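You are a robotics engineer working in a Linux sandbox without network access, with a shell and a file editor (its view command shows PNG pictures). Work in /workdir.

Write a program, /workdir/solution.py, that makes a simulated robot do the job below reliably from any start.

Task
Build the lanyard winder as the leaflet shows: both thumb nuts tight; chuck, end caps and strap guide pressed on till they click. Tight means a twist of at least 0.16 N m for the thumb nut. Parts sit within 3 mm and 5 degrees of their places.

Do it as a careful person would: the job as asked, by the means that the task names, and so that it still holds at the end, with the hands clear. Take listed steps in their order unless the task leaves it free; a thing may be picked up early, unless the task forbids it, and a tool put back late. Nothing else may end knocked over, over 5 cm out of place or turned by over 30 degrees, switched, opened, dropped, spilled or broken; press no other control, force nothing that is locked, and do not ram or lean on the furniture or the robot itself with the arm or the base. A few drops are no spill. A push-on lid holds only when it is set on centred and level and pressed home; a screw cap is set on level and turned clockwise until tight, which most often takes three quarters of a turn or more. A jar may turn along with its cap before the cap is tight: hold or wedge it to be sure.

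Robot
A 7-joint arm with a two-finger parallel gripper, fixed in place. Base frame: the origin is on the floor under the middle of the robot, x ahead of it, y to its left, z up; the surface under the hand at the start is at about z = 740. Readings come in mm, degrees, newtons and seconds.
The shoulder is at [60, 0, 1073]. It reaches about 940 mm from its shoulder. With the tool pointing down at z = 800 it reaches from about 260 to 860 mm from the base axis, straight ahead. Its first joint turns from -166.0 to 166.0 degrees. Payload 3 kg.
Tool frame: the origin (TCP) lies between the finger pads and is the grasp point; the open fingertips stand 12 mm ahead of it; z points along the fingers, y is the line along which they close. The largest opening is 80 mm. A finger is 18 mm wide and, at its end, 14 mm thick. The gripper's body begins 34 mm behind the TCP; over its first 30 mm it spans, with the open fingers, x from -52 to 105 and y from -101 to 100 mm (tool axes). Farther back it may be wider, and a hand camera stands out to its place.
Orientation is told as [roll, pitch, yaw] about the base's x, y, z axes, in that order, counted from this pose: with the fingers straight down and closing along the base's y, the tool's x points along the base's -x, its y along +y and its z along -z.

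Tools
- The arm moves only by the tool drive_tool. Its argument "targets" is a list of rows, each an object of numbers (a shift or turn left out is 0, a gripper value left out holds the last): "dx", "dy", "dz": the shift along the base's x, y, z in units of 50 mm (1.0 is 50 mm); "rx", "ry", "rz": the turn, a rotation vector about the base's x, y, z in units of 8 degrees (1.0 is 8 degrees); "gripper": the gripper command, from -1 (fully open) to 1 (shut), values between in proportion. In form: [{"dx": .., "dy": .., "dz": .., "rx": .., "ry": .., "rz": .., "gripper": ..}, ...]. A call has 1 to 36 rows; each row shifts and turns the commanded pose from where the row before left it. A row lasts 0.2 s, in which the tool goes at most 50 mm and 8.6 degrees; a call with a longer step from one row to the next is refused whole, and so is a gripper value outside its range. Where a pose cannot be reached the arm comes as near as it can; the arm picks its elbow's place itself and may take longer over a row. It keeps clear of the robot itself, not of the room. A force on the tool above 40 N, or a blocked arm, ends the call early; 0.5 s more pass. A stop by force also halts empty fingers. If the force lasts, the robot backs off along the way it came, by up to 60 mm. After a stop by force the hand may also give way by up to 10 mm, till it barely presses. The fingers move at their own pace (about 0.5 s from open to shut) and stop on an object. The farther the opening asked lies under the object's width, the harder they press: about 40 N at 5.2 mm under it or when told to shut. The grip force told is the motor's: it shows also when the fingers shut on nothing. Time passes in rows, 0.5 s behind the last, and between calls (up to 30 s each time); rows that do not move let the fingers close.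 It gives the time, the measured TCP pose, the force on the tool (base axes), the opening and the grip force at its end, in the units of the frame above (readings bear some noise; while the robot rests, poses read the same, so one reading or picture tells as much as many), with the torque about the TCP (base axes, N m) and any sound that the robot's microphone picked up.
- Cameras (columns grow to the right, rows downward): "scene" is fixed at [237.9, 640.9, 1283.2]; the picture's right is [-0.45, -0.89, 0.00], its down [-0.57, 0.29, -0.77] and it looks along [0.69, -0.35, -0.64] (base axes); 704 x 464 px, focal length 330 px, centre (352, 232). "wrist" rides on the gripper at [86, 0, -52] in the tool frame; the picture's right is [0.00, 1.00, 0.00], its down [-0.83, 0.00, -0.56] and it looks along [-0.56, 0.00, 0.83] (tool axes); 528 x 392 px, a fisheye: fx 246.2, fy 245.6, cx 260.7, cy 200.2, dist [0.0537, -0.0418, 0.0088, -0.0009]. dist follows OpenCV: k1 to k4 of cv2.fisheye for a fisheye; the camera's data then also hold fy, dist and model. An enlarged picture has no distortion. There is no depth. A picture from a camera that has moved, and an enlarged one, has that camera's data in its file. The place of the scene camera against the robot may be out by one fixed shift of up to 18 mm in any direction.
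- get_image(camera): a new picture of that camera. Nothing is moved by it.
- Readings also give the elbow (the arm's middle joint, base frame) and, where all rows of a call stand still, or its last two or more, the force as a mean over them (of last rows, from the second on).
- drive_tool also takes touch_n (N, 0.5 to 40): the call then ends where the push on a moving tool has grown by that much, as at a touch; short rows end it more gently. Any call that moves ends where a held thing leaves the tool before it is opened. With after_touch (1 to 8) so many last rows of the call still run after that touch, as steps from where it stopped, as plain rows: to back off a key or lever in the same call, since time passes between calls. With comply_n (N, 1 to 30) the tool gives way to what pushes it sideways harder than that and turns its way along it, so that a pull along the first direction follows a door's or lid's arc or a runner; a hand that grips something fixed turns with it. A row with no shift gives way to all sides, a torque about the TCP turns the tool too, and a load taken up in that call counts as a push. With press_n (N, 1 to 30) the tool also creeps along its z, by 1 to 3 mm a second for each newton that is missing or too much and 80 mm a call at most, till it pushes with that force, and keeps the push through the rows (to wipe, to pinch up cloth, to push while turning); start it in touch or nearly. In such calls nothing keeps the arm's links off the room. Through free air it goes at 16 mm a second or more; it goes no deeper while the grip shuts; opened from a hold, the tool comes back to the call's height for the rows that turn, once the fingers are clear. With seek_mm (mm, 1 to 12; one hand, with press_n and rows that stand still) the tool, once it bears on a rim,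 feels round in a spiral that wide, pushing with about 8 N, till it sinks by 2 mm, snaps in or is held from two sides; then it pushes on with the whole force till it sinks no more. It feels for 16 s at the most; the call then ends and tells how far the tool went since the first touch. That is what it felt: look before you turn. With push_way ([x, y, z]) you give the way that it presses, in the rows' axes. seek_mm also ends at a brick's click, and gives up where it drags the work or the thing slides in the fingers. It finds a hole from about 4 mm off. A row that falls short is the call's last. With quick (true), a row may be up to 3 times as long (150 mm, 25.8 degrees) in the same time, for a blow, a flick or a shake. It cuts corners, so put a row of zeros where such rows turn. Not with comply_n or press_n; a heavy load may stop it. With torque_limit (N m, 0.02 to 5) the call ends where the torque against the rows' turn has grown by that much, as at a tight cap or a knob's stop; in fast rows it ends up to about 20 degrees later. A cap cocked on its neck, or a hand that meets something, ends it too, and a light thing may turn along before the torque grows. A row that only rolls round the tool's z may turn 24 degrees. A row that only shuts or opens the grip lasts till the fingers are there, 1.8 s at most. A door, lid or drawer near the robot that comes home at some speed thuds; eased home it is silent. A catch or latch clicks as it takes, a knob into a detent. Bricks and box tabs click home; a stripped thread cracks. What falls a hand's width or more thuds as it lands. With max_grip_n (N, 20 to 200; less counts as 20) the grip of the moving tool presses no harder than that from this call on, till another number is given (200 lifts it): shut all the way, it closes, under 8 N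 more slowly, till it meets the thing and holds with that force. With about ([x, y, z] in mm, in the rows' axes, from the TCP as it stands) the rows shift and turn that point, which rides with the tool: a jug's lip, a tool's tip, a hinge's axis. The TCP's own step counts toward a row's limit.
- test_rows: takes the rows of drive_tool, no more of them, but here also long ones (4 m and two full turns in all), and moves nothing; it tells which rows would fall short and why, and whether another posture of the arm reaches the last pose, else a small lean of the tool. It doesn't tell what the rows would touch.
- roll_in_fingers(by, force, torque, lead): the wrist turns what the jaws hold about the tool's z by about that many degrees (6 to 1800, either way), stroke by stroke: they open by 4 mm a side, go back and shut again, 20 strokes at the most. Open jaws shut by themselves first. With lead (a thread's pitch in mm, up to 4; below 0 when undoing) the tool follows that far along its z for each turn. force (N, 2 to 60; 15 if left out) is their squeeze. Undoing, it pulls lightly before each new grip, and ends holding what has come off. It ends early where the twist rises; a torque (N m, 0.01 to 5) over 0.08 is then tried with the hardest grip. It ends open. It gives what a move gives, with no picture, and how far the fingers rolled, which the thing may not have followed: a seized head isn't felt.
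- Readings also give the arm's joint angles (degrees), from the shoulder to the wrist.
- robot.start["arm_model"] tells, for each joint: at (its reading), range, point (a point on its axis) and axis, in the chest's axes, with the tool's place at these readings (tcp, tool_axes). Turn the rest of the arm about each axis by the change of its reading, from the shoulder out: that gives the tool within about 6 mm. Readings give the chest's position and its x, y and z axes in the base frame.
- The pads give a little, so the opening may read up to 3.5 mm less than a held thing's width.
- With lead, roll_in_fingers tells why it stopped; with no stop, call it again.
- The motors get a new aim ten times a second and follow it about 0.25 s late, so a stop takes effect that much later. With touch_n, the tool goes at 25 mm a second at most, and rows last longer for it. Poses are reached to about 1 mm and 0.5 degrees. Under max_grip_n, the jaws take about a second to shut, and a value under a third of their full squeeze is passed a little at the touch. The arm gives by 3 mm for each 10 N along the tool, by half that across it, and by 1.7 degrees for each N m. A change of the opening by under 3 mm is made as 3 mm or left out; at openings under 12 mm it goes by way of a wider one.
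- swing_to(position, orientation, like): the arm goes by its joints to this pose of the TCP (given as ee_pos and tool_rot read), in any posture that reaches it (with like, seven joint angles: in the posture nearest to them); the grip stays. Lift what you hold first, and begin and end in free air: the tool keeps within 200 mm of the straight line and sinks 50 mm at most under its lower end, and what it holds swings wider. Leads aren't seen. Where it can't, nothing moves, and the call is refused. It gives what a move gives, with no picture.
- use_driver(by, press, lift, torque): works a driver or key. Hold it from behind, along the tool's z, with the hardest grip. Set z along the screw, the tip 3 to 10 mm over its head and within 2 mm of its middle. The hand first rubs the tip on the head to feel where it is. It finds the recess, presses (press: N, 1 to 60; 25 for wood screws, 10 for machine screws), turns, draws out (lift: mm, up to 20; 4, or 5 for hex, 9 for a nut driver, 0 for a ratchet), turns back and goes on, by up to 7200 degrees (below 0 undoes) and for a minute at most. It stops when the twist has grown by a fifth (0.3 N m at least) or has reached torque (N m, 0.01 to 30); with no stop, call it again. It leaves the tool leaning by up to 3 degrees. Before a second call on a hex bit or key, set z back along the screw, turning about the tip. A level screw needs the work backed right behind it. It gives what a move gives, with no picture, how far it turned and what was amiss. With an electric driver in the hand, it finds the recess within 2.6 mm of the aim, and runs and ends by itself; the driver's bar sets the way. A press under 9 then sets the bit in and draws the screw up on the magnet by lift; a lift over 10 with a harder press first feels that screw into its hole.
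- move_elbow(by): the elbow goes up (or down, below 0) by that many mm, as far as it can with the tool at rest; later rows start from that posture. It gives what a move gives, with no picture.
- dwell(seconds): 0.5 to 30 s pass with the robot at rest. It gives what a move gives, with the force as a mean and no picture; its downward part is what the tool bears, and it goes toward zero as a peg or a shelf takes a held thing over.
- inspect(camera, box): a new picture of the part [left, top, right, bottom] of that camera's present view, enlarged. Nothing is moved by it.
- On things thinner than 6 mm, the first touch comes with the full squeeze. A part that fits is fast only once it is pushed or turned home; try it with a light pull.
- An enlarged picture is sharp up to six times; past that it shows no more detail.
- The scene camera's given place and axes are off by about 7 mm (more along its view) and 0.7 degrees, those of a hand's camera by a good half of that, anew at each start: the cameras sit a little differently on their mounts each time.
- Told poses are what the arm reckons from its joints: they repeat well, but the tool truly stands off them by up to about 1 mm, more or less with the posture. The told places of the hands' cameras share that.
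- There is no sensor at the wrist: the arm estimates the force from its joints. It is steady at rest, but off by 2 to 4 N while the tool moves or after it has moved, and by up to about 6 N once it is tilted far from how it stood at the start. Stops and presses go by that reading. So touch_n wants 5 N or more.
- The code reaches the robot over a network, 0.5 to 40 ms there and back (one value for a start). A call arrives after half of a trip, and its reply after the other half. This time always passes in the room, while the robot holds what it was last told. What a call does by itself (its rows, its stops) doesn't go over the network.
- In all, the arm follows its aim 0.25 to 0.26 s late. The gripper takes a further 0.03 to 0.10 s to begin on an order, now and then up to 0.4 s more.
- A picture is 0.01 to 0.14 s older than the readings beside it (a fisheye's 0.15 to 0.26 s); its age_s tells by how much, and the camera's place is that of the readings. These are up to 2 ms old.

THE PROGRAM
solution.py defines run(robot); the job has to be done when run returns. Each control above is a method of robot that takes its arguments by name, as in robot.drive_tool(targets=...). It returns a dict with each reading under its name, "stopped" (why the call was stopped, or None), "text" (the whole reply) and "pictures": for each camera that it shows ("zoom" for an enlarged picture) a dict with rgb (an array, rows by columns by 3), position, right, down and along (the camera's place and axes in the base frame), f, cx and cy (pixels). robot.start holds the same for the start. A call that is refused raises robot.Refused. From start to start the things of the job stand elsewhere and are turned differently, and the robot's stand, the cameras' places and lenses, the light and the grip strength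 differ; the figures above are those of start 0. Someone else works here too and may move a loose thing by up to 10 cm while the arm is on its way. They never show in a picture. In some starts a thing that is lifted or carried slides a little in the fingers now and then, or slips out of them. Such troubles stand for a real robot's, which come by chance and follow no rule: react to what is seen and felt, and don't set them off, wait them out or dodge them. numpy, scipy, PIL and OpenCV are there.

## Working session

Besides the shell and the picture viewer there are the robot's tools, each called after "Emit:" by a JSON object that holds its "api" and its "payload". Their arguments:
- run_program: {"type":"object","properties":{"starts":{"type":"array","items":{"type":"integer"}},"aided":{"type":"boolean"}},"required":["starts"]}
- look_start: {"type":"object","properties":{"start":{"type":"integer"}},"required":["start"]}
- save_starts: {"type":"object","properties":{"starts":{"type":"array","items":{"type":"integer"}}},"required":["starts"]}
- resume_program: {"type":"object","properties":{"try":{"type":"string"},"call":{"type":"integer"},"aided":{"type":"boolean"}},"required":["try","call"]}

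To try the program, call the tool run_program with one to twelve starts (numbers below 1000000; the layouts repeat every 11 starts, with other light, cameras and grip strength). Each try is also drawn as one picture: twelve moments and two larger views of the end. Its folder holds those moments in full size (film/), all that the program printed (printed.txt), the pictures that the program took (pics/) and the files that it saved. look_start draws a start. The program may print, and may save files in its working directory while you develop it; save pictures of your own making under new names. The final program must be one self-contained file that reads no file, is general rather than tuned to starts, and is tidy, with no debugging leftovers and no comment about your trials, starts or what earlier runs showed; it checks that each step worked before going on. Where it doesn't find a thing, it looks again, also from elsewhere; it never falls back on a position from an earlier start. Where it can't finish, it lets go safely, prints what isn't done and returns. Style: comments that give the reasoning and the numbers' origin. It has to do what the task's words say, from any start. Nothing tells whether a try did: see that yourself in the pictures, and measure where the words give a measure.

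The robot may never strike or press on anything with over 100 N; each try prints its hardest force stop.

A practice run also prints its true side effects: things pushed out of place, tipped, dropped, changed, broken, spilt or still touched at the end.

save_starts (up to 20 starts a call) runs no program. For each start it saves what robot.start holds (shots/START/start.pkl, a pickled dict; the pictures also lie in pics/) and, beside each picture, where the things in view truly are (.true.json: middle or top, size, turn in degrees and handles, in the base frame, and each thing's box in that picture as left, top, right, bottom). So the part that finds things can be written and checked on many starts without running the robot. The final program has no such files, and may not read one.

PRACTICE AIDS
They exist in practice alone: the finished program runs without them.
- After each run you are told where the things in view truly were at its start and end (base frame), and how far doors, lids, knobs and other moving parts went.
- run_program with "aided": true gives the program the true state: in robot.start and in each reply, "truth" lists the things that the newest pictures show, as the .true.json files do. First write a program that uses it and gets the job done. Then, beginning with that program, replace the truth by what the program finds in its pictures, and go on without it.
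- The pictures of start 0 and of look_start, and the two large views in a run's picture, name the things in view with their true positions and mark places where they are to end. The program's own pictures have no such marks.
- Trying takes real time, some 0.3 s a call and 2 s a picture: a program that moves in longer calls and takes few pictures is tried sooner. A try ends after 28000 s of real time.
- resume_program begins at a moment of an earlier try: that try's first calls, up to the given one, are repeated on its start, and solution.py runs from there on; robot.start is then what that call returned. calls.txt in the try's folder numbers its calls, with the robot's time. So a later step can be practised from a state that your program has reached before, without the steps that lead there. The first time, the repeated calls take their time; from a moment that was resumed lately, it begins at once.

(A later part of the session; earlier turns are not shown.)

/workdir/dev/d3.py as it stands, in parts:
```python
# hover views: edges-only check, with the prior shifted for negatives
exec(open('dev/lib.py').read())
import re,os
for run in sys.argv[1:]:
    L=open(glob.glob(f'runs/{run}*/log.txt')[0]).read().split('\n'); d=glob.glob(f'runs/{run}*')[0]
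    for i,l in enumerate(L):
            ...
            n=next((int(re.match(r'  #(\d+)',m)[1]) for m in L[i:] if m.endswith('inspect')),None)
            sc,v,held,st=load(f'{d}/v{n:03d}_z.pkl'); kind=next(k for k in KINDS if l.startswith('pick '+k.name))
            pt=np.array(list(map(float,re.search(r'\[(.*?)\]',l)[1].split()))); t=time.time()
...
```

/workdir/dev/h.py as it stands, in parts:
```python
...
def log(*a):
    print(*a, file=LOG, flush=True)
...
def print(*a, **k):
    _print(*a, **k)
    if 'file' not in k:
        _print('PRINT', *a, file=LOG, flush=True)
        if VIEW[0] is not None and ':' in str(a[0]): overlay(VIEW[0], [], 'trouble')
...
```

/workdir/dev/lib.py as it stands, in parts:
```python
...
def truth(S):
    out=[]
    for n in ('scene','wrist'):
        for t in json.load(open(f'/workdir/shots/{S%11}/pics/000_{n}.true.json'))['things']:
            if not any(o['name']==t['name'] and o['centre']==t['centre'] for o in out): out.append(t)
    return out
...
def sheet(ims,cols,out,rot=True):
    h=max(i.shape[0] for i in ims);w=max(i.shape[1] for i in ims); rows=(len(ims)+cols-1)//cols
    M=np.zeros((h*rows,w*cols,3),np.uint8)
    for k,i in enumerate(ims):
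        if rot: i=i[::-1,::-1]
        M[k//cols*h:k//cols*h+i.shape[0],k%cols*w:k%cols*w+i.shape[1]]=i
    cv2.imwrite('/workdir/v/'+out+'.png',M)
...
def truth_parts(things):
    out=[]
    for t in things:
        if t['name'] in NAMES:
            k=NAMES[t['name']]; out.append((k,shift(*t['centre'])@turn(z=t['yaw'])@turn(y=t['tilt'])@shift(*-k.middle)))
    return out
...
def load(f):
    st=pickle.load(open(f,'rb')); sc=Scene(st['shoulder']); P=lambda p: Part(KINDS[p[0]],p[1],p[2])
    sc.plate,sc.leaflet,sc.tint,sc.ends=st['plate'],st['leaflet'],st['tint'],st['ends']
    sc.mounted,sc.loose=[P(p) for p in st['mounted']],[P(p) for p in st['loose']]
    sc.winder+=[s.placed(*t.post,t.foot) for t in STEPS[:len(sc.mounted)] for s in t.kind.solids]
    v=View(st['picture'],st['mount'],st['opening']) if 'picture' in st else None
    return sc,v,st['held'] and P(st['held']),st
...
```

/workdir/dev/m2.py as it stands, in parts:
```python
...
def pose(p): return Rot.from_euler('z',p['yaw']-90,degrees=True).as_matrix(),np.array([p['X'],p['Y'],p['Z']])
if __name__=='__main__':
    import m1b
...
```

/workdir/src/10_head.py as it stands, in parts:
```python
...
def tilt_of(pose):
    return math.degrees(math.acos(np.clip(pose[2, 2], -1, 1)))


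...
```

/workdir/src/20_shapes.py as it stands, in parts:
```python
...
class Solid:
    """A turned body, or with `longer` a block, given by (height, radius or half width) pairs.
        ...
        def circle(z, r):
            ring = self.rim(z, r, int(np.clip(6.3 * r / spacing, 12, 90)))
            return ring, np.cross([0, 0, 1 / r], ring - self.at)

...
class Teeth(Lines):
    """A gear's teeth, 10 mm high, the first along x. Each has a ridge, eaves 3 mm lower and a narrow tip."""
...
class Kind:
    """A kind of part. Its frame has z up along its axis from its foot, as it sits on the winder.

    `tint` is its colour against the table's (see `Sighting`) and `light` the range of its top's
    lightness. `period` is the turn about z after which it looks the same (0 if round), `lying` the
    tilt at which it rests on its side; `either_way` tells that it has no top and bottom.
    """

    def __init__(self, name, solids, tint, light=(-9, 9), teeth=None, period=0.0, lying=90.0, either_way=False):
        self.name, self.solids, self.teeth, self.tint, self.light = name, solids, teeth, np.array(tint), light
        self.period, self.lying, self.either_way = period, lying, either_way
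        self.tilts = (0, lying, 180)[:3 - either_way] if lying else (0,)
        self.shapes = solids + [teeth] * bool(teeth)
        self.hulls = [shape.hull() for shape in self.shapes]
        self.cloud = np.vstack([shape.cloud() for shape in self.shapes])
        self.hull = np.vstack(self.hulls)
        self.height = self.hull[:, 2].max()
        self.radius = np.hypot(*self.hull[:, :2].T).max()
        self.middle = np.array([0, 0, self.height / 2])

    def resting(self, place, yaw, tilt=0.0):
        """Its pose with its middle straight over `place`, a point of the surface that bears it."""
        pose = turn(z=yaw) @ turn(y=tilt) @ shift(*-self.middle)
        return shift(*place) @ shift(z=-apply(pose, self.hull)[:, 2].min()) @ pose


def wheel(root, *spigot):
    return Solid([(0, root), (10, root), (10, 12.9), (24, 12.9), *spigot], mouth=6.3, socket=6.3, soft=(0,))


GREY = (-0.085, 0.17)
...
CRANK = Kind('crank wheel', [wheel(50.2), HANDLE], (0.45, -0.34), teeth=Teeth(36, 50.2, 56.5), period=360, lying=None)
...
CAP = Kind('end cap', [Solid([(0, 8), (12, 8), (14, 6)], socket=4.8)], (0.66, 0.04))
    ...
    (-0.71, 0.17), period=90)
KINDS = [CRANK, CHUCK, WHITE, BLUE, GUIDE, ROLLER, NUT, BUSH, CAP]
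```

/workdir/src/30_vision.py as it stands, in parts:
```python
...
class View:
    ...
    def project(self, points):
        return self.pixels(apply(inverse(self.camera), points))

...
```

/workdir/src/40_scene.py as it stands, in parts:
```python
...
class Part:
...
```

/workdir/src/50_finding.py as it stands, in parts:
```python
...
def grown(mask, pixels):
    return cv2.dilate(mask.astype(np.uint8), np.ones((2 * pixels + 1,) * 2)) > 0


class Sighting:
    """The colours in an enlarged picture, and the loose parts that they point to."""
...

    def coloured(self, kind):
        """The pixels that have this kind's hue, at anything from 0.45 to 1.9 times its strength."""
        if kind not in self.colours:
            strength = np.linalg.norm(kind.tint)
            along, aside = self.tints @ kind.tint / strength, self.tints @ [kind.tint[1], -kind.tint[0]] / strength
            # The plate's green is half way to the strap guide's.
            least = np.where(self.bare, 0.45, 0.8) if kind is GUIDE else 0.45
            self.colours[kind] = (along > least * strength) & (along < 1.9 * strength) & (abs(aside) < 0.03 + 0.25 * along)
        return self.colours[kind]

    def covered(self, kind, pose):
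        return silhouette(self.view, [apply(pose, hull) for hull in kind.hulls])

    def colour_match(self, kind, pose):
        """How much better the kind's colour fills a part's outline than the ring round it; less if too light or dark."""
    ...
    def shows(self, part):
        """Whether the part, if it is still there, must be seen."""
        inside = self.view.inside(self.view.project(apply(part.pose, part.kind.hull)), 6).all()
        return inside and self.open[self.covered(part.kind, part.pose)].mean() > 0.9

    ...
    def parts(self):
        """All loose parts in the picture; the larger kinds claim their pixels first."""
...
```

Emit:
{"api": "run_program", "payload": {"starts": [30,31,32,33,34,35,36,37,38,39,40]}}

```text
start 30: the program ran to its end; ended at 146 s after 117 calls; force stops 0; side effects: none; picture: runs/019_start30/film.png
truly, at the start (base frame, mm): brass bush middle [625.0, -52.0, 745.0], turned 127.0 degrees; brass bush middle [775.0, -41.0, 745.0], turned -21.0 degrees; brass bush middle [553.0, -131.0, 745.0], turned -16.0 degrees; crank wheel middle [900.0, -221.0, 765.0], turned -62.0 degrees; white gear middle [889.0, -15.0, 752.0], turned -124.0 degrees; blue gear middle [707.0, 74.0, 756.0], turned -145.0 degrees; guide roller middle [718.0, -373.0, 754.0], turned 51.0 degrees; guide roller middle [382.0, -632.0, 754.0], turned 89.0 degrees; guide roller middle [416.0, -532.0, 754.0], turned -87.0 degrees; thumb nut middle [472.0, -211.0, 747.0], turned -110.0 degrees; thumb nut middle [339.0, -347.0, 747.0], turned -70.0 degrees; card chuck middle [337.0, -703.0, 752.0], turned 143.0 degrees; end cap middle [673.0, -441.0, 747.0], turned -24.0 degrees; end cap middle [458.0, -642.0, 747.0], turned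 -144.0 degrees; end cap middle [467.0, -495.0, 747.0], turned -103.0 degrees; strap guide middle [205.0, -548.0, 750.0], turned 43.0 degrees
truly, at the end (base frame, mm): crank wheel middle [900.0, -221.0, 765.0], turned -62.0 degrees; white gear middle [889.0, -15.0, 752.0], turned -124.0 degrees; blue gear middle [707.0, 74.0, 756.0], turned -145.0 degrees; guide roller middle [718.0, -373.0, 754.0], turned 51.0 degrees; guide roller middle [382.0, -632.0, 754.0], turned 89.0 degrees; guide roller middle [416.0, -532.0, 754.0], turned -87.0 degrees; thumb nut middle [472.0, -211.0, 747.0], turned -110.0 degrees; thumb nut middle [339.0, -347.0, 747.0], turned -70.0 degrees; card chuck middle [337.0, -703.0, 752.0], turned 143.0 degrees; end cap middle [673.0, -441.0, 747.0], turned -24.0 degrees; end cap middle [458.0, -642.0, 747.0], turned -144.0 degrees; end cap middle [467.0, -495.0, 747.0], turned -103.0 degrees; strap guide middle [205.0, -548.0, 750.0], turned 43.0 degrees; winder base middle [622.0, -325.0, 795.0], turned -135.0 degrees; winder leaflet middle [756.0, -543.0, 873.0], turned -135.0 degrees
found [1, 1, 1, 1, 1, 3, 2, 3, 3] low [('blue gear', np.float64(0.88))]

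start 31: the program ran to its end; ended at 155 s after 116 calls; force stops 0; side effects: none; picture: runs/019_start31/film.png
truly, at the start (base frame, mm): brass bush middle [501.0, 84.0, 745.0], turned 145.0 degrees; brass bush middle [699.0, 534.0, 745.0], turned -112.0 degrees; brass bush middle [644.0, 344.0, 745.0], turned -160.0 degrees; crank wheel middle [488.0, 281.0, 765.0], turned -159.0 degrees; white gear middle [851.0, 361.0, 752.0], turned -88.0 degrees; blue gear middle [720.0, 320.0, 756.0], turned -7.0 degrees; guide roller middle [842.0, -310.0, 754.0], turned -86.0 degrees; guide roller middle [665.0, -221.0, 754.0], turned -87.0 degrees; guide roller middle [556.0, -222.0, 754.0], turned 25.0 degrees; thumb nut middle [781.0, 81.0, 747.0], turned -152.0 degrees; thumb nut middle [728.0, -279.0, 747.0], turned 78.0 degrees; card chuck middle [585.0, -438.0, 752.0], turned -58.0 degrees; end cap middle [508.0, 21.0, 747.0], turned 112.0 degrees; end cap middle [515.0, -154.0, 747.0], turned -93.0 degrees; end cap middle [668.0, -363.0, 747.0], turned 113.0 degrees; strap guide middle [649.0, -275.0, 750.0], turned 31.0 degrees
truly, at the end (base frame, mm): brass bush middle [501.0, 84.0, 745.0], turned 145.0 degrees; brass bush middle [699.0, 534.0, 745.0], turned -112.0 degrees; brass bush middle [644.0, 344.0, 745.0], turned -160.0 degrees; crank wheel middle [488.0, 281.0, 765.0], turned -159.0 degrees; white gear middle [851.0, 361.0, 752.0], turned -88.0 degrees; blue gear middle [720.0, 320.0, 756.0], turned -7.0 degrees; guide roller middle [665.0, -221.0, 754.0], turned -87.0 degrees; guide roller middle [556.0, -222.0, 754.0], turned 25.0 degrees; thumb nut middle [781.0, 81.0, 747.0], turned -152.0 degrees; thumb nut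 middle [728.0, -279.0, 747.0], turned 78.0 degrees; card chuck middle [585.0, -438.0, 752.0], turned -58.0 degrees; end cap middle [508.0, 21.0, 747.0], turned 112.0 degrees; end cap middle [515.0, -154.0, 747.0], turned -93.0 degrees; strap guide middle [649.0, -275.0, 750.0], turned 31.0 degrees; winder base middle [670.0, 60.0, 795.0], turned -90.0 degrees; winder leaflet middle [929.0, 80.0, 873.0], turned -86.0 degrees
found [1, 1, 1, 1, 1, 3, 2, 3, 3] low []

start 32: the program ran to its end; ended at 153 s after 119 calls; force stops 0; side effects: none; picture: runs/019_start32/film.png
truly, at the start (base frame, mm): brass bush middle [607.0, 547.0, 745.0], turned 121.0 degrees; brass bush middle [538.0, 493.0, 745.0], turned 51.0 degrees; brass bush middle [455.0, 295.0, 745.0], turned -134.0 degrees; crank wheel middle [725.0, 449.0, 765.0], turned 173.0 degrees; white gear middle [379.0, 281.0, 752.0], turned 62.0 degrees; blue gear middle [709.0, 601.0, 756.0], turned -4.0 degrees; guide roller middle [722.0, -123.0, 754.0], turned 107.0 degrees; guide roller middle [663.0, -122.0, 754.0], turned -88.0 degrees; guide roller middle [745.0, 69.0, 754.0], turned -9.0 degrees; thumb nut middle [402.0, -230.0, 747.0], turned 140.0 degrees; thumb nut middle [511.0, 60.0, 747.0], turned 6.0 degrees; card chuck middle [760.0, -228.0, 752.0], turned -158.0 degrees; end cap middle [492.0, -20.0, 747.0], turned -64.0 degrees; end cap middle [472.0, -138.0, 747.0], turned -11.0 degrees; end cap middle [461.0, -243.0, 747.0], turned -64.0 degrees; strap guide middle [657.0, -211.0, 750.0], turned -146.0 degrees
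truly, at the end (base frame, mm): brass bush middle [607.0, 547.0, 745.0], turned 121.0 degrees; brass bush middle [538.0, 493.0, 745.0], turned 51.0 degrees; brass bush middle [455.0, 295.0, 745.0], turned -134.0 degrees; crank wheel middle [725.0, 449.0, 765.0], turned 173.0 degrees; white gear middle [379.0, 281.0, 752.0], turned 62.0 degrees; blue gear middle [709.0, 601.0, 756.0], turned -4.0 degrees; guide roller middle [722.0, -123.0, 754.0], turned 107.0 degrees; guide roller middle [663.0, -122.0, 754.0], turned -88.0 degrees; guide roller middle [745.0, 69.0, 754.0], turned -9.0 degrees; thumb nut middle [402.0, -230.0, 747.0], turned 140.0 degrees; thumb nut middle [511.0, 60.0, 747.0], turned 6.0 degrees; card chuck middle [760.0, -228.0, 752.0], turned -158.0 degrees; end cap middle [492.0, -20.0, 747.0], turned -64.0 degrees; end cap middle [472.0, -138.0, 747.0], turned -11.0 degrees; end cap middle [461.0, -243.0, 747.0], turned -64.0 degrees; winder base middle [620.0, 110.0, 795.0], turned -90.0 degrees
found [1, 1, 1, 1, 1, 3, 2, 2, 3] low []

start 33: the program ran to its end; ended at 146 s after 118 calls; force stops 0; side effects: none; picture: runs/019_start33/film.png
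truly, at the start (base frame, mm): brass bush middle [638.0, 245.0, 745.0], turned -23.0 degrees; brass bush middle [513.0, -21.0, 745.0], turned -148.0 degrees; brass bush middle [752.0, 237.0, 745.0], turned 12.0 degrees; crank wheel middle [520.0, 311.0, 765.0], turned -171.0 degrees; white gear middle [660.0, 355.0, 752.0], turned 151.0 degrees; blue gear middle [630.0, 488.0, 756.0], turned 36.0 degrees; guide roller middle [503.0, -459.0, 754.0], turned -123.0 degrees; guide roller middle [624.0, -284.0, 754.0], turned 19.0 degrees; guide roller middle [502.0, -270.0, 754.0], turned 95.0 degrees; thumb nut middle [386.0, -165.0, 747.0], turned -88.0 degrees; thumb nut middle [452.0, -63.0, 747.0], turned 31.0 degrees; card chuck middle [711.0, -531.0, 752.0], turned -66.0 degrees; end cap middle [435.0, 69.0, 747.0], turned 94.0 degrees; end cap middle [513.0, -127.0, 747.0], turned -100.0 degrees; end cap middle [460.0, -393.0, 747.0], turned -166.0 degrees; strap guide middle [719.0, -438.0, 750.0], turned 114.0 degrees
truly, at the end (base frame, mm): brass bush middle [638.0, 245.0, 745.0], turned -23.0 degrees; brass bush middle [513.0, -21.0, 745.0], turned -148.0 degrees; brass bush middle [752.0, 237.0, 745.0], turned 12.0 degrees; crank wheel middle [520.0, 311.0, 765.0], turned -171.0 degrees; white gear middle [660.0, 355.0, 752.0], turned 151.0 degrees; blue gear middle [630.0, 488.0, 756.0], turned 36.0 degrees; guide roller middle [503.0, -459.0, 754.0], turned -123.0 degrees; guide roller middle [624.0, -284.0, 754.0], turned 19.0 degrees; guide roller middle [502.0, -270.0, 754.0], turned 95.0 degrees; thumb nut middle [386.0, -165.0, 747.0], turned -88.0 degrees; thumb nut middle [452.0, -63.0, 747.0], turned 31.0 degrees; end cap middle [435.0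, 69.0, 747.0], turned 94.0 degrees; end cap middle [513.0, -127.0, 747.0], turned -100.0 degrees; winder base middle [620.0, 10.0, 795.0], turned -90.0 degrees; winder leaflet middle [882.0, 5.0, 873.0], turned -90.0 degrees
found [1, 1, 1, 1, 1, 3, 2, 3, 3] low []

start 34: the program ran to its end; ended at 141 s after 114 calls; force stops 0; side effects: none; picture: runs/019_start34/film.png
truly, at the start (base frame, mm): brass bush middle [437.0, 208.0, 745.0], turned -130.0 degrees; brass bush middle [569.0, 447.0, 745.0], turned 99.0 degrees; brass bush middle [517.0, 569.0, 745.0], turned -160.0 degrees; crank wheel middle [754.0, 484.0, 765.0], turned -113.0 degrees; white gear middle [606.0, 541.0, 752.0], turned -12.0 degrees; blue gear middle [415.0, 379.0, 756.0], turned 137.0 degrees; guide roller middle [433.0, -176.0, 754.0], turned -21.0 degrees; guide roller middle [717.0, 28.0, 754.0], turned 93.0 degrees; guide roller middle [606.0, -189.0, 754.0], turned -60.0 degrees; thumb nut middle [474.0, 41.0, 747.0], turned -137.0 degrees; thumb nut middle [786.0, -261.0, 747.0], turned -19.0 degrees; card chuck middle [431.0, -54.0, 752.0], turned -126.0 degrees; end cap middle [501.0, 151.0, 747.0], turned -123.0 degrees; end cap middle [534.0, -77.0, 747.0], turned -105.0 degrees; end cap middle [605.0, -142.0, 747.0], turned 153.0 degrees; strap guide middle [755.0, -124.0, 750.0], turned -95.0 degrees
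truly, at the end (base frame, mm): brass bush middle [437.0, 208.0, 745.0], turned -130.0 degrees; brass bush middle [569.0, 447.0, 745.0], turned 99.0 degrees; brass bush middle [517.0, 569.0, 745.0], turned -160.0 degrees; crank wheel middle [754.0, 484.0, 765.0], turned -113.0 degrees; white gear middle [606.0, 541.0, 752.0], turned -12.0 degrees; blue gear middle [415.0, 379.0, 756.0], turned 137.0 degrees; guide roller middle [433.0, -176.0, 754.0], turned -21.0 degrees; thumb nut middle [474.0, 41.0, 747.0], turned -137.0 degrees; card chuck middle [431.0, -54.0, 752.0], turned -126.0 degrees; end cap middle [501.0, 151.0, 747.0], turned -123.0 degrees; end cap middle [534.0, -77.0, 747.0], turned -105.0 degrees; winder base middle [620.0, 210.0, 795.0], turned -90.0 degrees; winder leaflet middle [864.0, 158.0, 873.0], turned -96.0 degrees
found [1, 1, 1, 1, 1, 3, 2, 3, 3] low [('blue gear', np.float64(0.85))]
roller score 1.11 hover 0.55 0 0 calls 9

start 35: the program ran to its end; ended at 148 s after 117 calls; force stops 0; side effects: none; picture: runs/019_start35/film.png
truly, at the start (base frame, mm): brass bush middle [593.0, -134.0, 745.0], turned -117.0 degrees; brass bush middle [617.0, 21.0, 745.0], turned 75.0 degrees; brass bush middle [917.0, -36.0, 745.0], turned -157.0 degrees; crank wheel middle [857.0, -140.0, 765.0], turned 155.0 degrees; white gear middle [621.0, -78.0, 752.0], turned 37.0 degrees; blue gear middle [716.0, -172.0, 756.0], turned -121.0 degrees; guide roller middle [622.0, -471.0, 754.0], turned -155.0 degrees; guide roller middle [506.0, -632.0, 754.0], turned 160.0 degrees; guide roller middle [390.0, -258.0, 754.0], turned 127.0 degrees; thumb nut middle [124.0, -614.0, 747.0], turned 147.0 degrees; thumb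 nut middle [478.0, -233.0, 747.0], turned 19.0 degrees; card chuck middle [361.0, -640.0, 752.0], turned -38.0 degrees; end cap middle [312.0, -481.0, 747.0], turned 34.0 degrees; end cap middle [422.0, -585.0, 747.0], turned -142.0 degrees; end cap middle [336.0, -509.0, 747.0], turned -8.0 degrees; strap guide middle [408.0, -691.0, 750.0], turned 32.0 degrees
truly, at the end (base frame, mm): brass bush middle [593.0, -134.0, 745.0], turned -117.0 degrees; brass bush middle [617.0, 21.0, 745.0], turned 75.0 degrees; brass bush middle [917.0, -36.0, 745.0], turned -157.0 degrees; crank wheel middle [857.0, -140.0, 765.0], turned 155.0 degrees; white gear middle [681.0, -98.0, 752.0], turned 32.0 degrees; blue gear middle [716.0, -172.0, 756.0], turned -121.0 degrees; guide roller middle [622.0, -471.0, 754.0], turned -155.0 degrees; guide roller middle [506.0, -632.0, 754.0], turned 160.0 degrees; guide roller middle [390.0, -258.0, 754.0], turned 127.0 degrees; thumb nut middle [124.0, -614.0, 747.0], turned 147.0 degrees; thumb nut middle [478.0, -233.0, 747.0], turned 19.0 degrees; card chuck middle [361.0, -640.0, 752.0], turned -38.0 degrees; end cap middle [312.0, -481.0, 747.0], turned 34.0 degrees; end cap middle [422.0, -585.0, 747.0], turned -142.0 degrees; end cap middle [336.0, -509.0, 747.0], turned -8.0 degrees; strap guide middle [408.0, -691.0, 750.0], turned 32.0 degrees
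found [1, 1, 1, 1, 1, 3, 2, 2, 3] low [('blue gear', np.float64(0.8))]
white gear score 0.97 hover 0.07 0 0 calls 10

start 36: the program ran to its end; ended at 233 s after 175 calls; force stops 0; side effects: none; picture: runs/019_start36/film.png
truly, at the start (base frame, mm): brass bush middle [698.0, -100.0, 745.0], turned 102.0 degrees; brass bush middle [548.0, -237.0, 745.0], turned 4.0 degrees; brass bush middle [398.0, -309.0, 745.0], turned 121.0 degrees; crank wheel middle [902.0, -291.0, 765.0], turned 21.0 degrees; white gear middle [807.0, -47.0, 752.0], turned 124.0 degrees; blue gear middle [619.0, -161.0, 756.0], turned -150.0 degrees; guide roller middle [580.0, -554.0, 754.0], turned 5.0 degrees; guide roller middle [441.0, -635.0, 754.0], turned 92.0 degrees; guide roller middle [312.0, -376.0, 754.0], turned -95.0 degrees; thumb nut middle [211.0, -453.0, 747.0], turned -14.0 degrees; thumb nut middle [344.0, -536.0, 747.0], turned 30.0 degrees; card chuck middle [288.0, -814.0, 752.0], turned 18.0 degrees; end cap middle [360.0, -601.0, 747.0], turned -114.0 degrees; end cap middle [275.0, -501.0, 747.0], turned 25.0 degrees; end cap middle [451.0, -702.0, 747.0], turned 26.0 degrees; strap guide middle [160.0, -728.0, 750.0], turned -157.0 degrees
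truly, at the end (base frame, mm): brass bush middle [698.0, -100.0, 745.0], turned 102.0 degrees; brass bush middle [548.0, -237.0, 745.0], turned 4.0 degrees; brass bush middle [398.0, -309.0, 745.0], turned 121.0 degrees; crank wheel middle [902.0, -291.0, 765.0], turned 21.0 degrees; white gear middle [807.0, -47.0, 752.0], turned 124.0 degrees; blue gear middle [619.0, -161.0, 756.0], turned -150.0 degrees; guide roller middle [580.0, -554.0, 754.0], turned 5.0 degrees; guide roller middle [441.0, -635.0, 754.0], turned 92.0 degrees; guide roller middle [312.0, -376.0, 754.0], turned -95.0 degrees; thumb nut middle [211.0, -453.0, 747.0], turned -14.0 degrees; thumb nut middle [344.0, -536.0, 747.0], turned 30.0 degrees; card chuck middle [288.0, -814.0, 752.0], turned 18.0 degrees; end cap middle [360.0, -601.0, 747.0], turned -114.0 degrees; end cap middle [275.0, -501.0, 747.0], turned 25.0 degrees; end cap middle [451.0, -702.0, 747.0], turned 26.0 degrees; strap guide middle [160.0, -728.0, 750.0], turned -157.0 degrees
found [0, 1, 1, 1, 1, 3, 3, 3, 3] low [('thumb nut', np.float64(0.77))]
crank wheel score 0.75 hover 0.61 0 0 calls 66

start 37: the program ran to its end; ended at 183 s after 146 calls; force stops 0; side effects: none; picture: runs/019_start37/film.png
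truly, at the start (base frame, mm): brass bush middle [463.0, 216.0, 745.0], turned -148.0 degrees; brass bush middle [441.0, 11.0, 745.0], turned -2.0 degrees; brass bush middle [718.0, 268.0, 745.0], turned -5.0 degrees; crank wheel middle [824.0, 417.0, 765.0], turned -38.0 degrees; white gear middle [580.0, 412.0, 752.0], turned -96.0 degrees; blue gear middle [573.0, 554.0, 756.0], turned -33.0 degrees; guide roller middle [785.0, -166.0, 754.0], turned 2.0 degrees; guide roller middle [642.0, -195.0, 754.0], turned -2.0 degrees; guide roller middle [589.0, -213.0, 754.0], turned 135.0 degrees; thumb nut middle [495.0, -73.0, 747.0], turned 39.0 degrees; thumb nut middle [665.0, -433.0, 747.0], turned -77.0 degrees; card chuck middle [471.0, -294.0, 752.0], turned 165.0 degrees; end cap middle [762.0, 17.0, 747.0], turned -144.0 degrees; end cap middle [744.0, -103.0, 747.0], turned 128.0 degrees; end cap middle [561.0, -410.0, 747.0], turned 5.0 degrees; strap guide middle [698.0, -365.0, 750.0], turned 38.0 degrees
truly, at the end (base frame, mm): brass bush middle [463.0, 216.0, 745.0], turned -148.0 degrees; brass bush middle [441.0, 11.0, 745.0], turned -2.0 degrees; brass bush middle [718.0, 268.0, 745.0], turned -5.0 degrees; crank wheel middle [824.0, 417.0, 765.0], turned -38.0 degrees; white gear middle [580.0, 412.0, 752.0], turned -96.0 degrees; blue gear middle [573.0, 554.0, 756.0], turned -33.0 degrees; guide roller middle [785.0, -166.0, 754.0], turned 2.0 degrees; guide roller middle [642.0, -195.0, 754.0], turned -2.0 degrees; guide roller middle [589.0, -213.0, 754.0], turned 135.0 degrees; thumb nut middle [495.0, -73.0, 747.0], turned 39.0 degrees; thumb nut middle [665.0, -433.0, 747.0], turned -77.0 degrees; card chuck middle [471.0, -294.0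, 752.0], turned 165.0 degrees; end cap middle [762.0, 17.0, 747.0], turned -144.0 degrees; end cap middle [744.0, -103.0, 747.0], turned 128.0 degrees; strap guide middle [698.0, -365.0, 750.0], turned 38.0 degrees; winder leaflet middle [885.0, 102.0, 873.0], turned -90.0 degrees
found [0, 1, 1, 1, 1, 3, 2, 3, 3] low []
crank wheel score 0.79 hover 0.64 0 0 calls 37

start 38: the program ran to its end; ended at 151 s after 116 calls; force stops 0; side effects: none; picture: runs/019_start38/film.png
truly, at the start (base frame, mm): brass bush middle [636.0, 551.0, 745.0], turned 77.0 degrees; brass bush middle [459.0, 293.0, 745.0], turned 173.0 degrees; brass bush middle [746.0, 234.0, 745.0], turned 60.0 degrees; crank wheel middle [792.0, 486.0, 765.0], turned 164.0 degrees; white gear middle [483.0, 428.0, 752.0], turned 51.0 degrees; blue gear middle [621.0, 618.0, 756.0], turned 122.0 degrees; guide roller middle [519.0, -79.0, 754.0], turned -113.0 degrees; guide roller middle [729.0, -69.0, 754.0], turned -26.0 degrees; guide roller middle [632.0, -277.0, 754.0], turned -155.0 degrees; thumb nut middle [617.0, -150.0, 747.0], turned -150.0 degrees; thumb nut middle [464.0, -264.0, 747.0], turned -152.0 degrees; card chuck middle [448.0, -126.0, 752.0], turned 15.0 degrees; end cap middle [733.0, 69.0, 747.0], turned -73.0 degrees; end cap middle [731.0, 18.0, 747.0], turned 28.0 degrees; end cap middle [596.0, -72.0, 747.0], turned -89.0 degrees; strap guide middle [691.0, -293.0, 750.0], turned 38.0 degrees
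truly, at the end (base frame, mm): brass bush middle [636.0, 551.0, 745.0], turned 77.0 degrees; brass bush middle [459.0, 293.0, 745.0], turned 173.0 degrees; brass bush middle [746.0, 234.0, 745.0], turned 60.0 degrees; crank wheel middle [792.0, 486.0, 765.0], turned 164.0 degrees; white gear middle [483.0, 428.0, 752.0], turned 51.0 degrees; blue gear middle [621.0, 618.0, 756.0], turned 122.0 degrees; guide roller middle [519.0, -79.0, 754.0], turned -113.0 degrees; guide roller middle [729.0, -69.0, 754.0], turned -26.0 degrees; guide roller middle [632.0, -277.0, 754.0], turned -155.0 degrees; thumb nut middle [617.0, -150.0, 747.0], turned -150.0 degrees; thumb nut middle [464.0, -264.0, 747.0], turned -152.0 degrees; card chuck middle [448.0, -126.0, 752.0], turned 15.0 degrees; end cap middle [733.0, 69.0, 747.0], turned -73.0 degrees; end cap middle [731.0, 18.0, 747.0], turned 28.0 degrees; end cap middle [596.0, -72.0, 747.0], turned -89.0 degrees; strap guide middle [691.0, -293.0, 750.0], turned 38.0 degrees
found [1, 1, 1, 1, 1, 3, 2, 2, 3] low []

start 39: the program ran to its end; ended at 149 s after 119 calls; force stops 0; side effects: none; picture: runs/019_start39/film.png
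truly, at the start (base frame, mm): brass bush middle [502.0, 55.0, 745.0], turned -63.0 degrees; brass bush middle [442.0, 195.0, 745.0], turned -32.0 degrees; brass bush middle [536.0, 440.0, 745.0], turned 87.0 degrees; crank wheel middle [738.0, 415.0, 765.0], turned -89.0 degrees; white gear middle [591.0, 271.0, 752.0], turned -50.0 degrees; blue gear middle [503.0, 303.0, 756.0], turned -21.0 degrees; guide roller middle [618.0, -254.0, 754.0], turned -125.0 degrees; guide roller middle [703.0, -219.0, 754.0], turned -65.0 degrees; guide roller middle [492.0, -298.0, 754.0], turned 122.0 degrees; thumb nut middle [737.0, -287.0, 747.0], turned 168.0 degrees; thumb nut middle [395.0, -285.0, 747.0], turned -8.0 degrees; card chuck middle [508.0, -488.0, 752.0], turned 81.0 degrees; end cap middle [833.0, -191.0, 747.0], turned 158.0 degrees; end cap middle [535.0, -238.0, 747.0], turned -96.0 degrees; end cap middle [526.0, -388.0, 747.0], turned 156.0 degrees; strap guide middle [653.0, -328.0, 750.0], turned 72.0 degrees
truly, at the end (base frame, mm): brass bush middle [481.0, 133.0, 745.0], turned -67.0 degrees; brass bush middle [442.0, 195.0, 745.0], turned -32.0 degrees; brass bush middle [536.0, 440.0, 745.0], turned 87.0 degrees; crank wheel middle [738.0, 415.0, 765.0], turned -89.0 degrees; white gear middle [591.0, 271.0, 752.0], turned -50.0 degrees; blue gear middle [503.0, 303.0, 756.0], turned -21.0 degrees; guide roller middle [618.0, -254.0, 754.0], turned -125.0 degrees; guide roller middle [703.0, -219.0, 754.0], turned -65.0 degrees; guide roller middle [492.0, -298.0, 754.0], turned 122.0 degrees; thumb nut middle [737.0, -287.0, 747.0], turned 168.0 degrees; thumb nut middle [395.0, -285.0, 747.0], turned -8.0 degrees; card chuck middle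 [508.0, -488.0, 752.0], turned 81.0 degrees; end cap middle [833.0, -191.0, 747.0], turned 158.0 degrees; end cap middle [535.0, -238.0, 747.0], turned -96.0 degrees; end cap middle [526.0, -388.0, 747.0], turned 156.0 degrees; strap guide middle [653.0, -328.0, 750.0], turned 72.0 degrees
found [1, 1, 1, 1, 1, 3, 2, 2, 3] low [('blue gear', np.float64(0.87))]
blue gear score 0.88 hover 0.73 0 0 calls 10
brass bush score 1.35 hover 0.03 0 0 calls 9

start 40: the program ran to its end; ended at 156 s after 113 calls; force stops 0; side effects: none; picture: runs/019_start40/film.png
truly, at the start (base frame, mm): brass bush middle [469.0, 515.0, 745.0], turned -144.0 degrees; brass bush middle [506.0, 335.0, 745.0], turned -45.0 degrees; brass bush middle [731.0, 358.0, 745.0], turned 111.0 degrees; crank wheel middle [636.0, 556.0, 765.0], turned 143.0 degrees; white gear middle [408.0, 427.0, 752.0], turned -14.0 degrees; blue gear middle [449.0, 657.0, 756.0], turned 51.0 degrees; guide roller middle [729.0, 214.0, 754.0], turned -96.0 degrees; guide roller middle [464.0, 278.0, 754.0], turned -79.0 degrees; guide roller middle [744.0, 46.0, 754.0], turned -162.0 degrees; thumb nut middle [486.0, 118.0, 747.0], turned -176.0 degrees; thumb nut middle [606.0, -143.0, 747.0], turned 125.0 degrees; card chuck middle [688.0, -178.0, 752.0], turned -29.0 degrees; end cap middle [740.0, 157.0, 747.0], turned 136.0 degrees; end cap middle [738.0, 119.0, 747.0], turned -129.0 degrees; end cap middle [624.0, -258.0, 747.0], turned -46.0 degrees; strap guide middle [676.0, -298.0, 750.0], turned -123.0 degrees
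truly, at the end (base frame, mm): brass bush middle [469.0, 515.0, 745.0], turned -144.0 degrees; brass bush middle [506.0, 335.0, 745.0], turned -45.0 degrees; brass bush middle [731.0, 358.0, 745.0], turned 111.0 degrees; crank wheel middle [636.0, 556.0, 765.0], turned 143.0 degrees; white gear middle [408.0, 427.0, 752.0], turned -14.0 degrees; blue gear middle [449.0, 657.0, 756.0], turned 51.0 degrees; guide roller middle [729.0, 214.0, 754.0], turned -96.0 degrees; guide roller middle [464.0, 278.0, 754.0], turned -79.0 degrees; guide roller middle [744.0, 46.0, 754.0], turned -162.0 degrees; thumb nut middle [486.0, 118.0, 747.0], turned -176.0 degrees; thumb nut middle [606.0, -143.0, 747.0], turned 125.0 degrees; card chuck middle [688.0, -178.0, 752.0], turned -29.0 degrees; end cap middle [740.0, 157.0, 747.0], turned 136.0 degrees; end cap middle [738.0, 119.0, 747.0], turned -129.0 degrees; end cap middle [624.0, -258.0, 747.0], turned -46.0 degrees; strap guide middle [676.0, -298.0, 750.0], turned -123.0 degrees
found [1, 1, 1, 1, 1, 3, 2, 4, 3] low [('brass bush', np.float64(0.81))]
nograsp end cap
```

```bash
cd /workdir
cat > dev/d4.py <<'E'
exec(open('dev/lib.py').read())
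import re
def views():
    for d in sorted(glob.glob('runs/019_start*')):
        S=int(d.split('start')[1]); L=open(d+'/log.txt').read().split('\n')
        ref=pickle.load(open(d+'/s_survey.pkl','rb'))
        for i,l in enumerate(L):
            if l.startswith('take_in'):
                n=next(int(re.match(r'  #(\d+)',m)[1]) for m in L[i::-1] if m.endswith('inspect'))
                sc,v,held,st=load(f'{d}/v{n:03d}_z.pkl'); sc.ends=ref['ends']
                tp=[Part(k,T) for k,T in truth_parts(truth(S))]
                if S%11==6: tp.append(Part(CAP,CAP.resting((833,-191,740),0)))
                if S%11==4 and sum(p.kind is CAP for p in tp)<3: tp.append(Part(CAP,CAP.resting((744,-103,740),0)))
                yield S,n,sc,v,tp
if __name__=='__main__':
    H={k:np.zeros((240,240)) for k in KINDS}; H['table']=np.zeros((240,240)); ims=[]
    for S,n,sc,v,tp in views():
        g=Sighting(v,sc); allm=np.zeros_like(g.open)
        for q in tp:
            m=g.covered(q.kind,q.pose); allm|=m
            if g.shows(q):
                m=~grown(~m,2)
                if m.sum()>10:
                    h=np.histogram2d(g.tints[m][:,1],g.tints[m][:,0],240,[[-1.5,1.5],[-1.5,1.5]])[0]/m.sum(); H[q.kind]+=h
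                if q.kind is CRANK and g.colour_match(CRANK,q.pose)<0.5:
                    x,y=v.project(q.middle).astype(int); c=np.pad(v.rgb,((150,150),(150,150),(0,0)))[y:y+300,x:x+300,::-1]; ims.append(c.copy()); print(S,n,round(g.colour_match(CRANK,q.pose),2),np.percentile(g.tints[m],[20,50,80],axis=0).T.ravel())
        m=g.bare&~grown(allm,10); H['table']+=np.histogram2d(g.tints[m][:,1],g.tints[m][:,0],240,[[-1.5,1.5],[-1.5,1.5]])[0]/m.sum()
    out=[]
    for k,h in H.items():
        im=cv2.applyColorMap(np.uint8(255*np.clip(1+np.log10(h/h.max()+1e-9)/3,0,1)),cv2.COLORMAP_INFERNO); im=cv2.resize(im,None,fx=1.25,fy=1.25)
        for t in (-1,-.5,0,.5,1): p=int(150+100*t); im[p,::4]=128; im[::4,p]=128
        if k!='table': cv2.circle(im,(int(150+100*k.tint[0]),int(150+100*k.tint[1])),3,(0,255,0))
        cv2.putText(im,k if k=='table' else k.name,(3,14),0,0.5,(255,255,255)); out.append(im)
    sheet(out+[i[::-1,::-1] for i in ims[:10]],5,'a',rot=False)
E
python dev/d4.py
```

```text
36 34 0.17 [ 0.32  0.35  0.39 -0.13 -0.04 -0.01]
36 35 0.19 [ 0.33  0.35  0.4  -0.14 -0.05 -0.02]
36 63 0.18 [ 0.34  0.37  0.4  -0.14 -0.06 -0.03]
36 93 0.42 [ 0.36  0.4   0.45 -0.25 -0.12 -0.05]
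36 96 0.2 [ 0.31  0.34  0.41 -0.19 -0.04 -0.01]
37 35 0.17 [ 0.3   0.32  0.36 -0.11 -0.07 -0.04]
37 62 0.3 [ 0.33  0.35  0.4  -0.18 -0.09 -0.06]
37 66 0.22 [ 0.3   0.32  0.39 -0.18 -0.07 -0.03]
```

View /workdir/v/a.png

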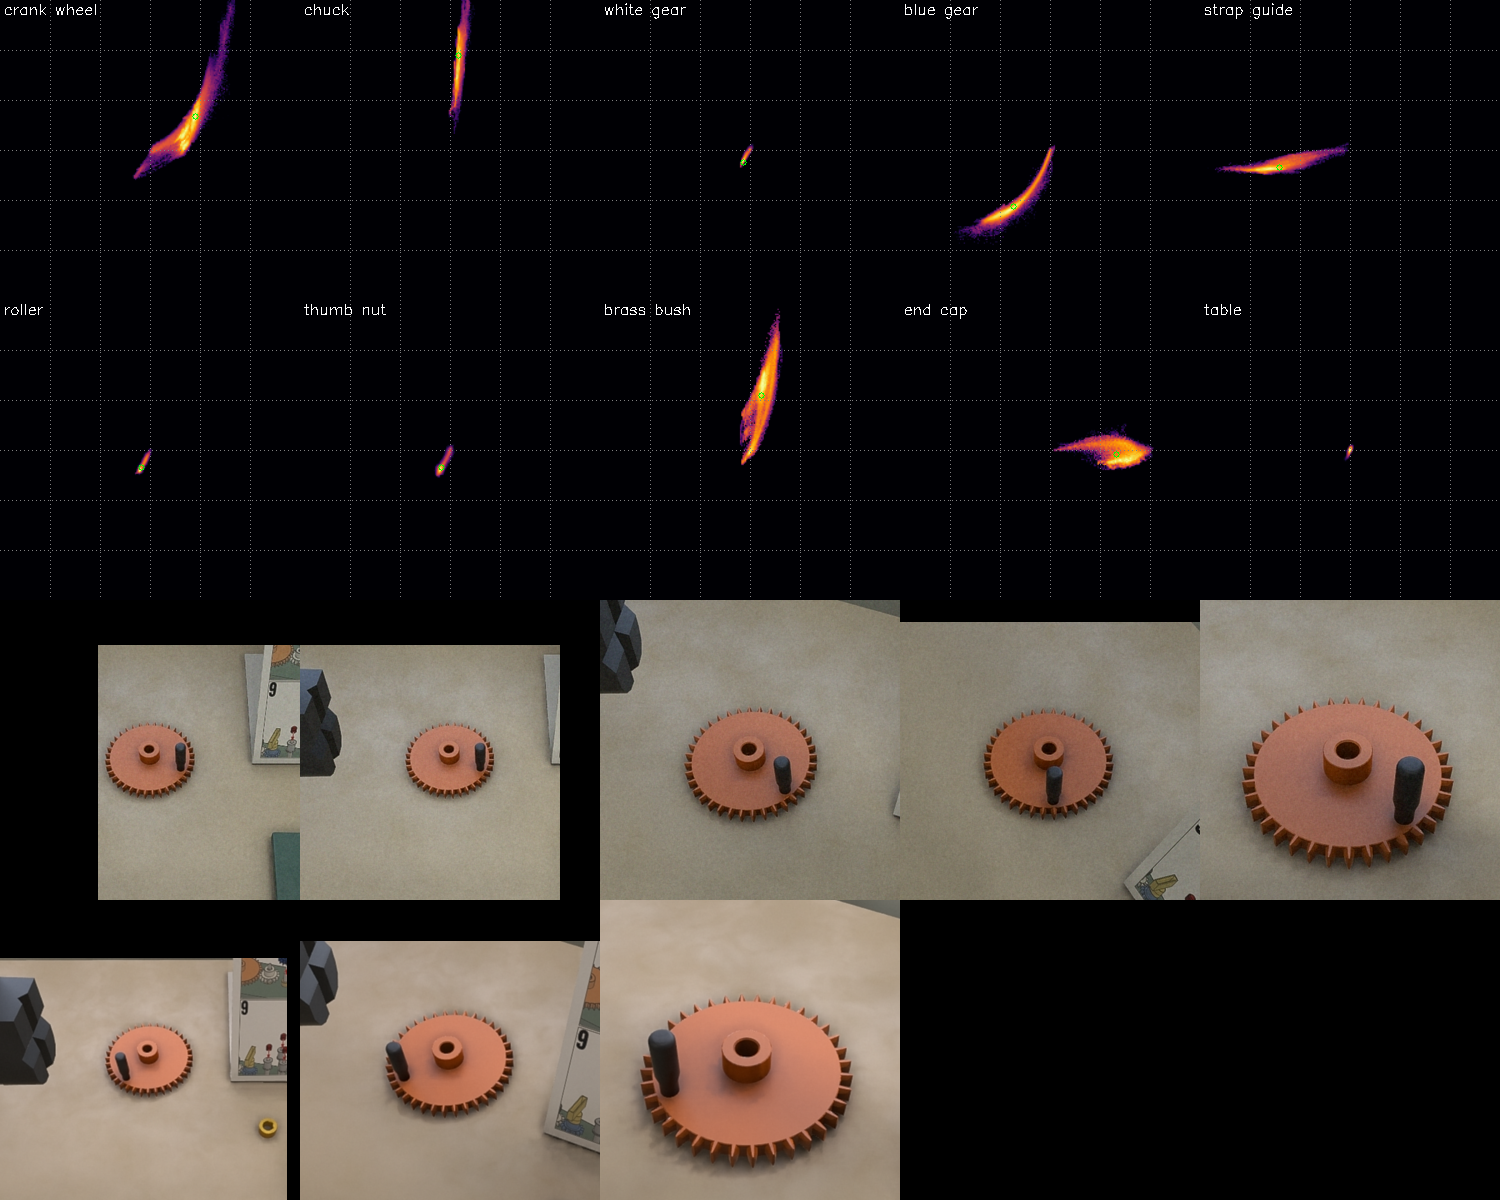

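```bash
cd /workdir && cat > dev/d5.py <<'E'
src=open('dev/d4.py').read().split("if __name__")[0]; exec(src)
from collections import defaultdict
part=int(sys.argv[1]); st=defaultdict(list); miss=defaultdict(int)
for i,(S,n,sc,v,tp) in enumerate(views()):
    if i%2!=part: continue
    sc.loose=[]; g=Sighting(v,sc); ps=g.parts(); msg=''; d=np.linalg.norm(v.camera[:3,3]-g.ground[264,264])
    moved=[(35,WHITE),(39,BUSH)]
    for p in ps:
        m=[q for q in tp if q.kind is p.kind and np.linalg.norm(q.middle-p.middle)<7]
        if not m or abs(tilt_of(p.pose)-tilt_of(m[0].pose))>5:
            if (S,p.kind) not in moved: msg+=' %s %s %s t%d %.2f%s;'%('ATT' if m else 'FALSE',p.kind.name,p.middle.round(),tilt_of(p.pose),p.score,'' if g.shows(p) else ' cut')
        else: st[p.kind.name].append(p.score)
    for q in tp:
        if (S,q.kind) not in moved and g.shows(q) and not any(q.kind is p.kind and np.linalg.norm(q.middle-p.middle)<7 for p in ps): msg+=' MISS %s %s;'%(q.kind.name,q.middle); miss[q.kind.name]+=1
    if msg: print(S,n,'d%.0f'%d,msg)
print({k:(len(a),miss[k],round(float(min(a)),2),round(float(np.median(a)),2)) for k,a in st.items()})
E
python - <<'E'
p='src/20_shapes.py'; s=open(p).read()
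s=s.replace('''    `tint` is its colour against the table's (see `Sighting`) and `light` the range of its top's
    lightness.''','''    `tint` is its colour against the table's (see `Sighting`) as (palest, deepest, tolerance), and `light`
    the range of its top's lightness.''')
s=s.replace("name, solids, teeth, np.array(tint), light","name, solids, teeth, tint, light")
a=s.index('GREY = '); b=s.index('KINDS = [')
s=s[:a]+'''GREY = ((-0.06, 0.125), (-0.14, 0.28), 0.055)
HANDLE = Solid([(10, 4.8), (17, 4.8), (20, 6.2), (48, 6.2), (50, 4.2)], (-43, 0), soft=(1, 2, 3))
BUSH = Kind('brass bush', [Solid([(0, 10.85), (11, 10.85)], mouth=7.0, socket=7.0)],
            ((0.03, -0.26), (0.27, -1.2), 0.14), either_way=True)
CRANK = Kind('crank wheel', [wheel(50.2), HANDLE], ((0.28, -0.02), (0.72, -1.0), 0.12),
             teeth=Teeth(36, 50.2, 56.5), period=360, lying=None)
WHITE = Kind('white gear', [wheel(20.3)], ((-0.05, 0.095), (-0.11, 0.2), 0.045), (0.0, 9),
             teeth=Teeth(16, 20.3, 26.5), period=360 / 16, lying=134)
BLUE = Kind('blue gear', [wheel(17.4, (24, 8.8), (32, 8.8))], ((-0.19, 0.41), (-0.75, 0.82), 0.12),
            teeth=Teeth(14, 17.4, 23.5), period=360 / 14, lying=124)
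NUT = Kind('thumb nut', [Solid([(0, 11), (3, 11), (3, 14.6), (14.6, 14.6), (15, 14.2)], mouth=5.1, socket=5.1,
                               soft=(1, 4))], GREY, (-9, -0.35))
CHUCK = Kind('chuck', [Solid([(0, 13), (21, 13)], socket=9.5), Solid([(21, 6.1), (42, 6.1)], longer=28.7)],
             ((0.04, -0.5), (0.17, -1.7), 0.11), period=180, lying=108)
ROLLER = Kind('roller', [Solid([(0, 13.5), (2.5, 13.5), (2.5, 11), (25.5, 11), (25.5, 13.5), (28, 13.5)],
                               mouth=5.2, socket=5.2)], GREY, (-0.4, 0.2), either_way=True)
CAP = Kind('end cap', [Solid([(0, 8), (12, 8), (14, 6)], socket=4.8)], ((0.46, -0.01), (0.95, 0.02), 0.17))
GUIDE = Kind('strap guide', [Solid([(0, 10), (15, 10)], longer=0)] + [
    Solid([(15, 3.4), (42, 3.4)], (6.2 * i, 6.2 * j), longer=0, soft=(0,)) for i in (-1, 1) for j in (-1, 1)],
    ((-0.42, 0.11), (-1.3, 0.21), 0.11), period=90)
'''+s[b:]
open(p,'w').write(s)
p='src/50_finding.py'; s=open(p).read()
a=s.index('    def coloured('); b=s.index('    def covered(')
s=s[:a]+'''    def coloured(self, kind):
        """The pixels whose colour lies near the stretch from this kind's palest to its deepest."""
        if kind not in self.colours:
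            off, span = self.tints - kind.tint[0], np.subtract(kind.tint[1], kind.tint[0])
            # The plate's green is like the strap guide's palest.
            share = np.clip(off @ span / (span @ span), 0.3 * ~self.bare * (kind is GUIDE), 1)
            self.colours[kind] = np.linalg.norm(off - share[..., None] * span, axis=2) < kind.tint[2]
        return self.colours[kind]

'''+s[b:]
open(p,'w').write(s)
E
(python dev/d5.py 0 > /tmp/a.txt) & python dev/d5.py 1 > /tmp/b.txt; wait; cat /tmp/a.txt /tmp/b.txt | sort -n | cut -c1-330
```

```text
{'chuck': (21, 0, 1.16, 1.25), 'strap guide': (26, 0, 0.99, 1.17), 'roller': (67, 1, 0.79, 1.17), 'thumb nut': (46, 0, 0.99, 1.29), 'end cap': (68, 0, 1.03, 1.29), 'crank wheel': (18, 0, 1.03, 1.12), 'white gear': (21, 1, 0.97, 1.07), 'blue gear': (22, 0, 0.85, 1.01), 'brass bush': (54, 1, 1.21, 1.38)}
{'roller': (71, 1, 0.85, 1.18), 'thumb nut': (40, 0, 1.0, 1.28), 'brass bush': (67, 1, 1.16, 1.36), 'end cap': (74, 0, 1.08, 1.29), 'crank wheel': (17, 1, 1.03, 1.11), 'blue gear': (18, 0, 0.8, 0.96), 'white gear': (22, 0, 0.97, 1.1), 'strap guide': (24, 0, 0.91, 1.17), 'chuck': (21, 0, 1.1, 1.25)}
30 28 d509  FALSE crank wheel [ 887. -231.  765.] t0 0.94 cut;
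30 37 d313  FALSE end cap [ 896. -198.  748.] t90 0.78; MISS crank wheel [ 900. -221.  765.];
30 75 d291  FALSE brass bush [ 310. -714.  746.] t0 0.76 cut;
30 94 d288  FALSE thumb nut [ 417. -531.  748.] t0 0.99 cut;
32 66 d314  FALSE crank wheel [715. 452. 765.] t0 0.79 cut;
33 37 d314  MISS white gear [660. 355. 752.];
34 28 d513  FALSE crank wheel [750. 468. 764.] t0 0.94 cut;
34 33 d518  FALSE white gear [718.  23. 751.] t0 0.76 cut;
35 28 d522  FALSE brass bush [ 589. -140.  750.] t90 1.06 cut;
35 33 d520  MISS brass bush [ 593. -134.  745.];
36 133 d299  FALSE brass bush [ 275. -818.  746.] t0 0.91 cut; FALSE brass bush [ 283. -787.  751.] t90 0.82 cut;
36 30 d531  FALSE thumb nut [  489. -1020.   755.] t90 1.22 cut;
36 45 d441  FALSE thumb nut [ 579. -553.  748.] t0 1.11 cut;
36 78 d443  MISS roller [ 441. -635.  754.];
36 84 d442  FALSE thumb nut [  492. -1022.   748.] t0 0.80 cut;
37 34 d519  FALSE crank wheel [807. 417. 765.] t0 0.80 cut; MISS roller [ 785. -166.  754.];
37 44 d443  FALSE brass bush [711. 268. 751.] t90 1.05 cut;
37 76 d302  ATT end cap [ 562. -406.  748.] t89 0.94 cut;
38 111 d289  FALSE thumb nut [728. -67. 747.] t0 1.00 cut;
38 33 d511  MISS brass bush [459. 293. 745.];
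39 57 d290  FALSE end cap [733. 437. 748.] t90 0.78 cut;
40 28 d510  FALSE brass bush [ 713. -162.  746.] t0 1.13 cut;
```

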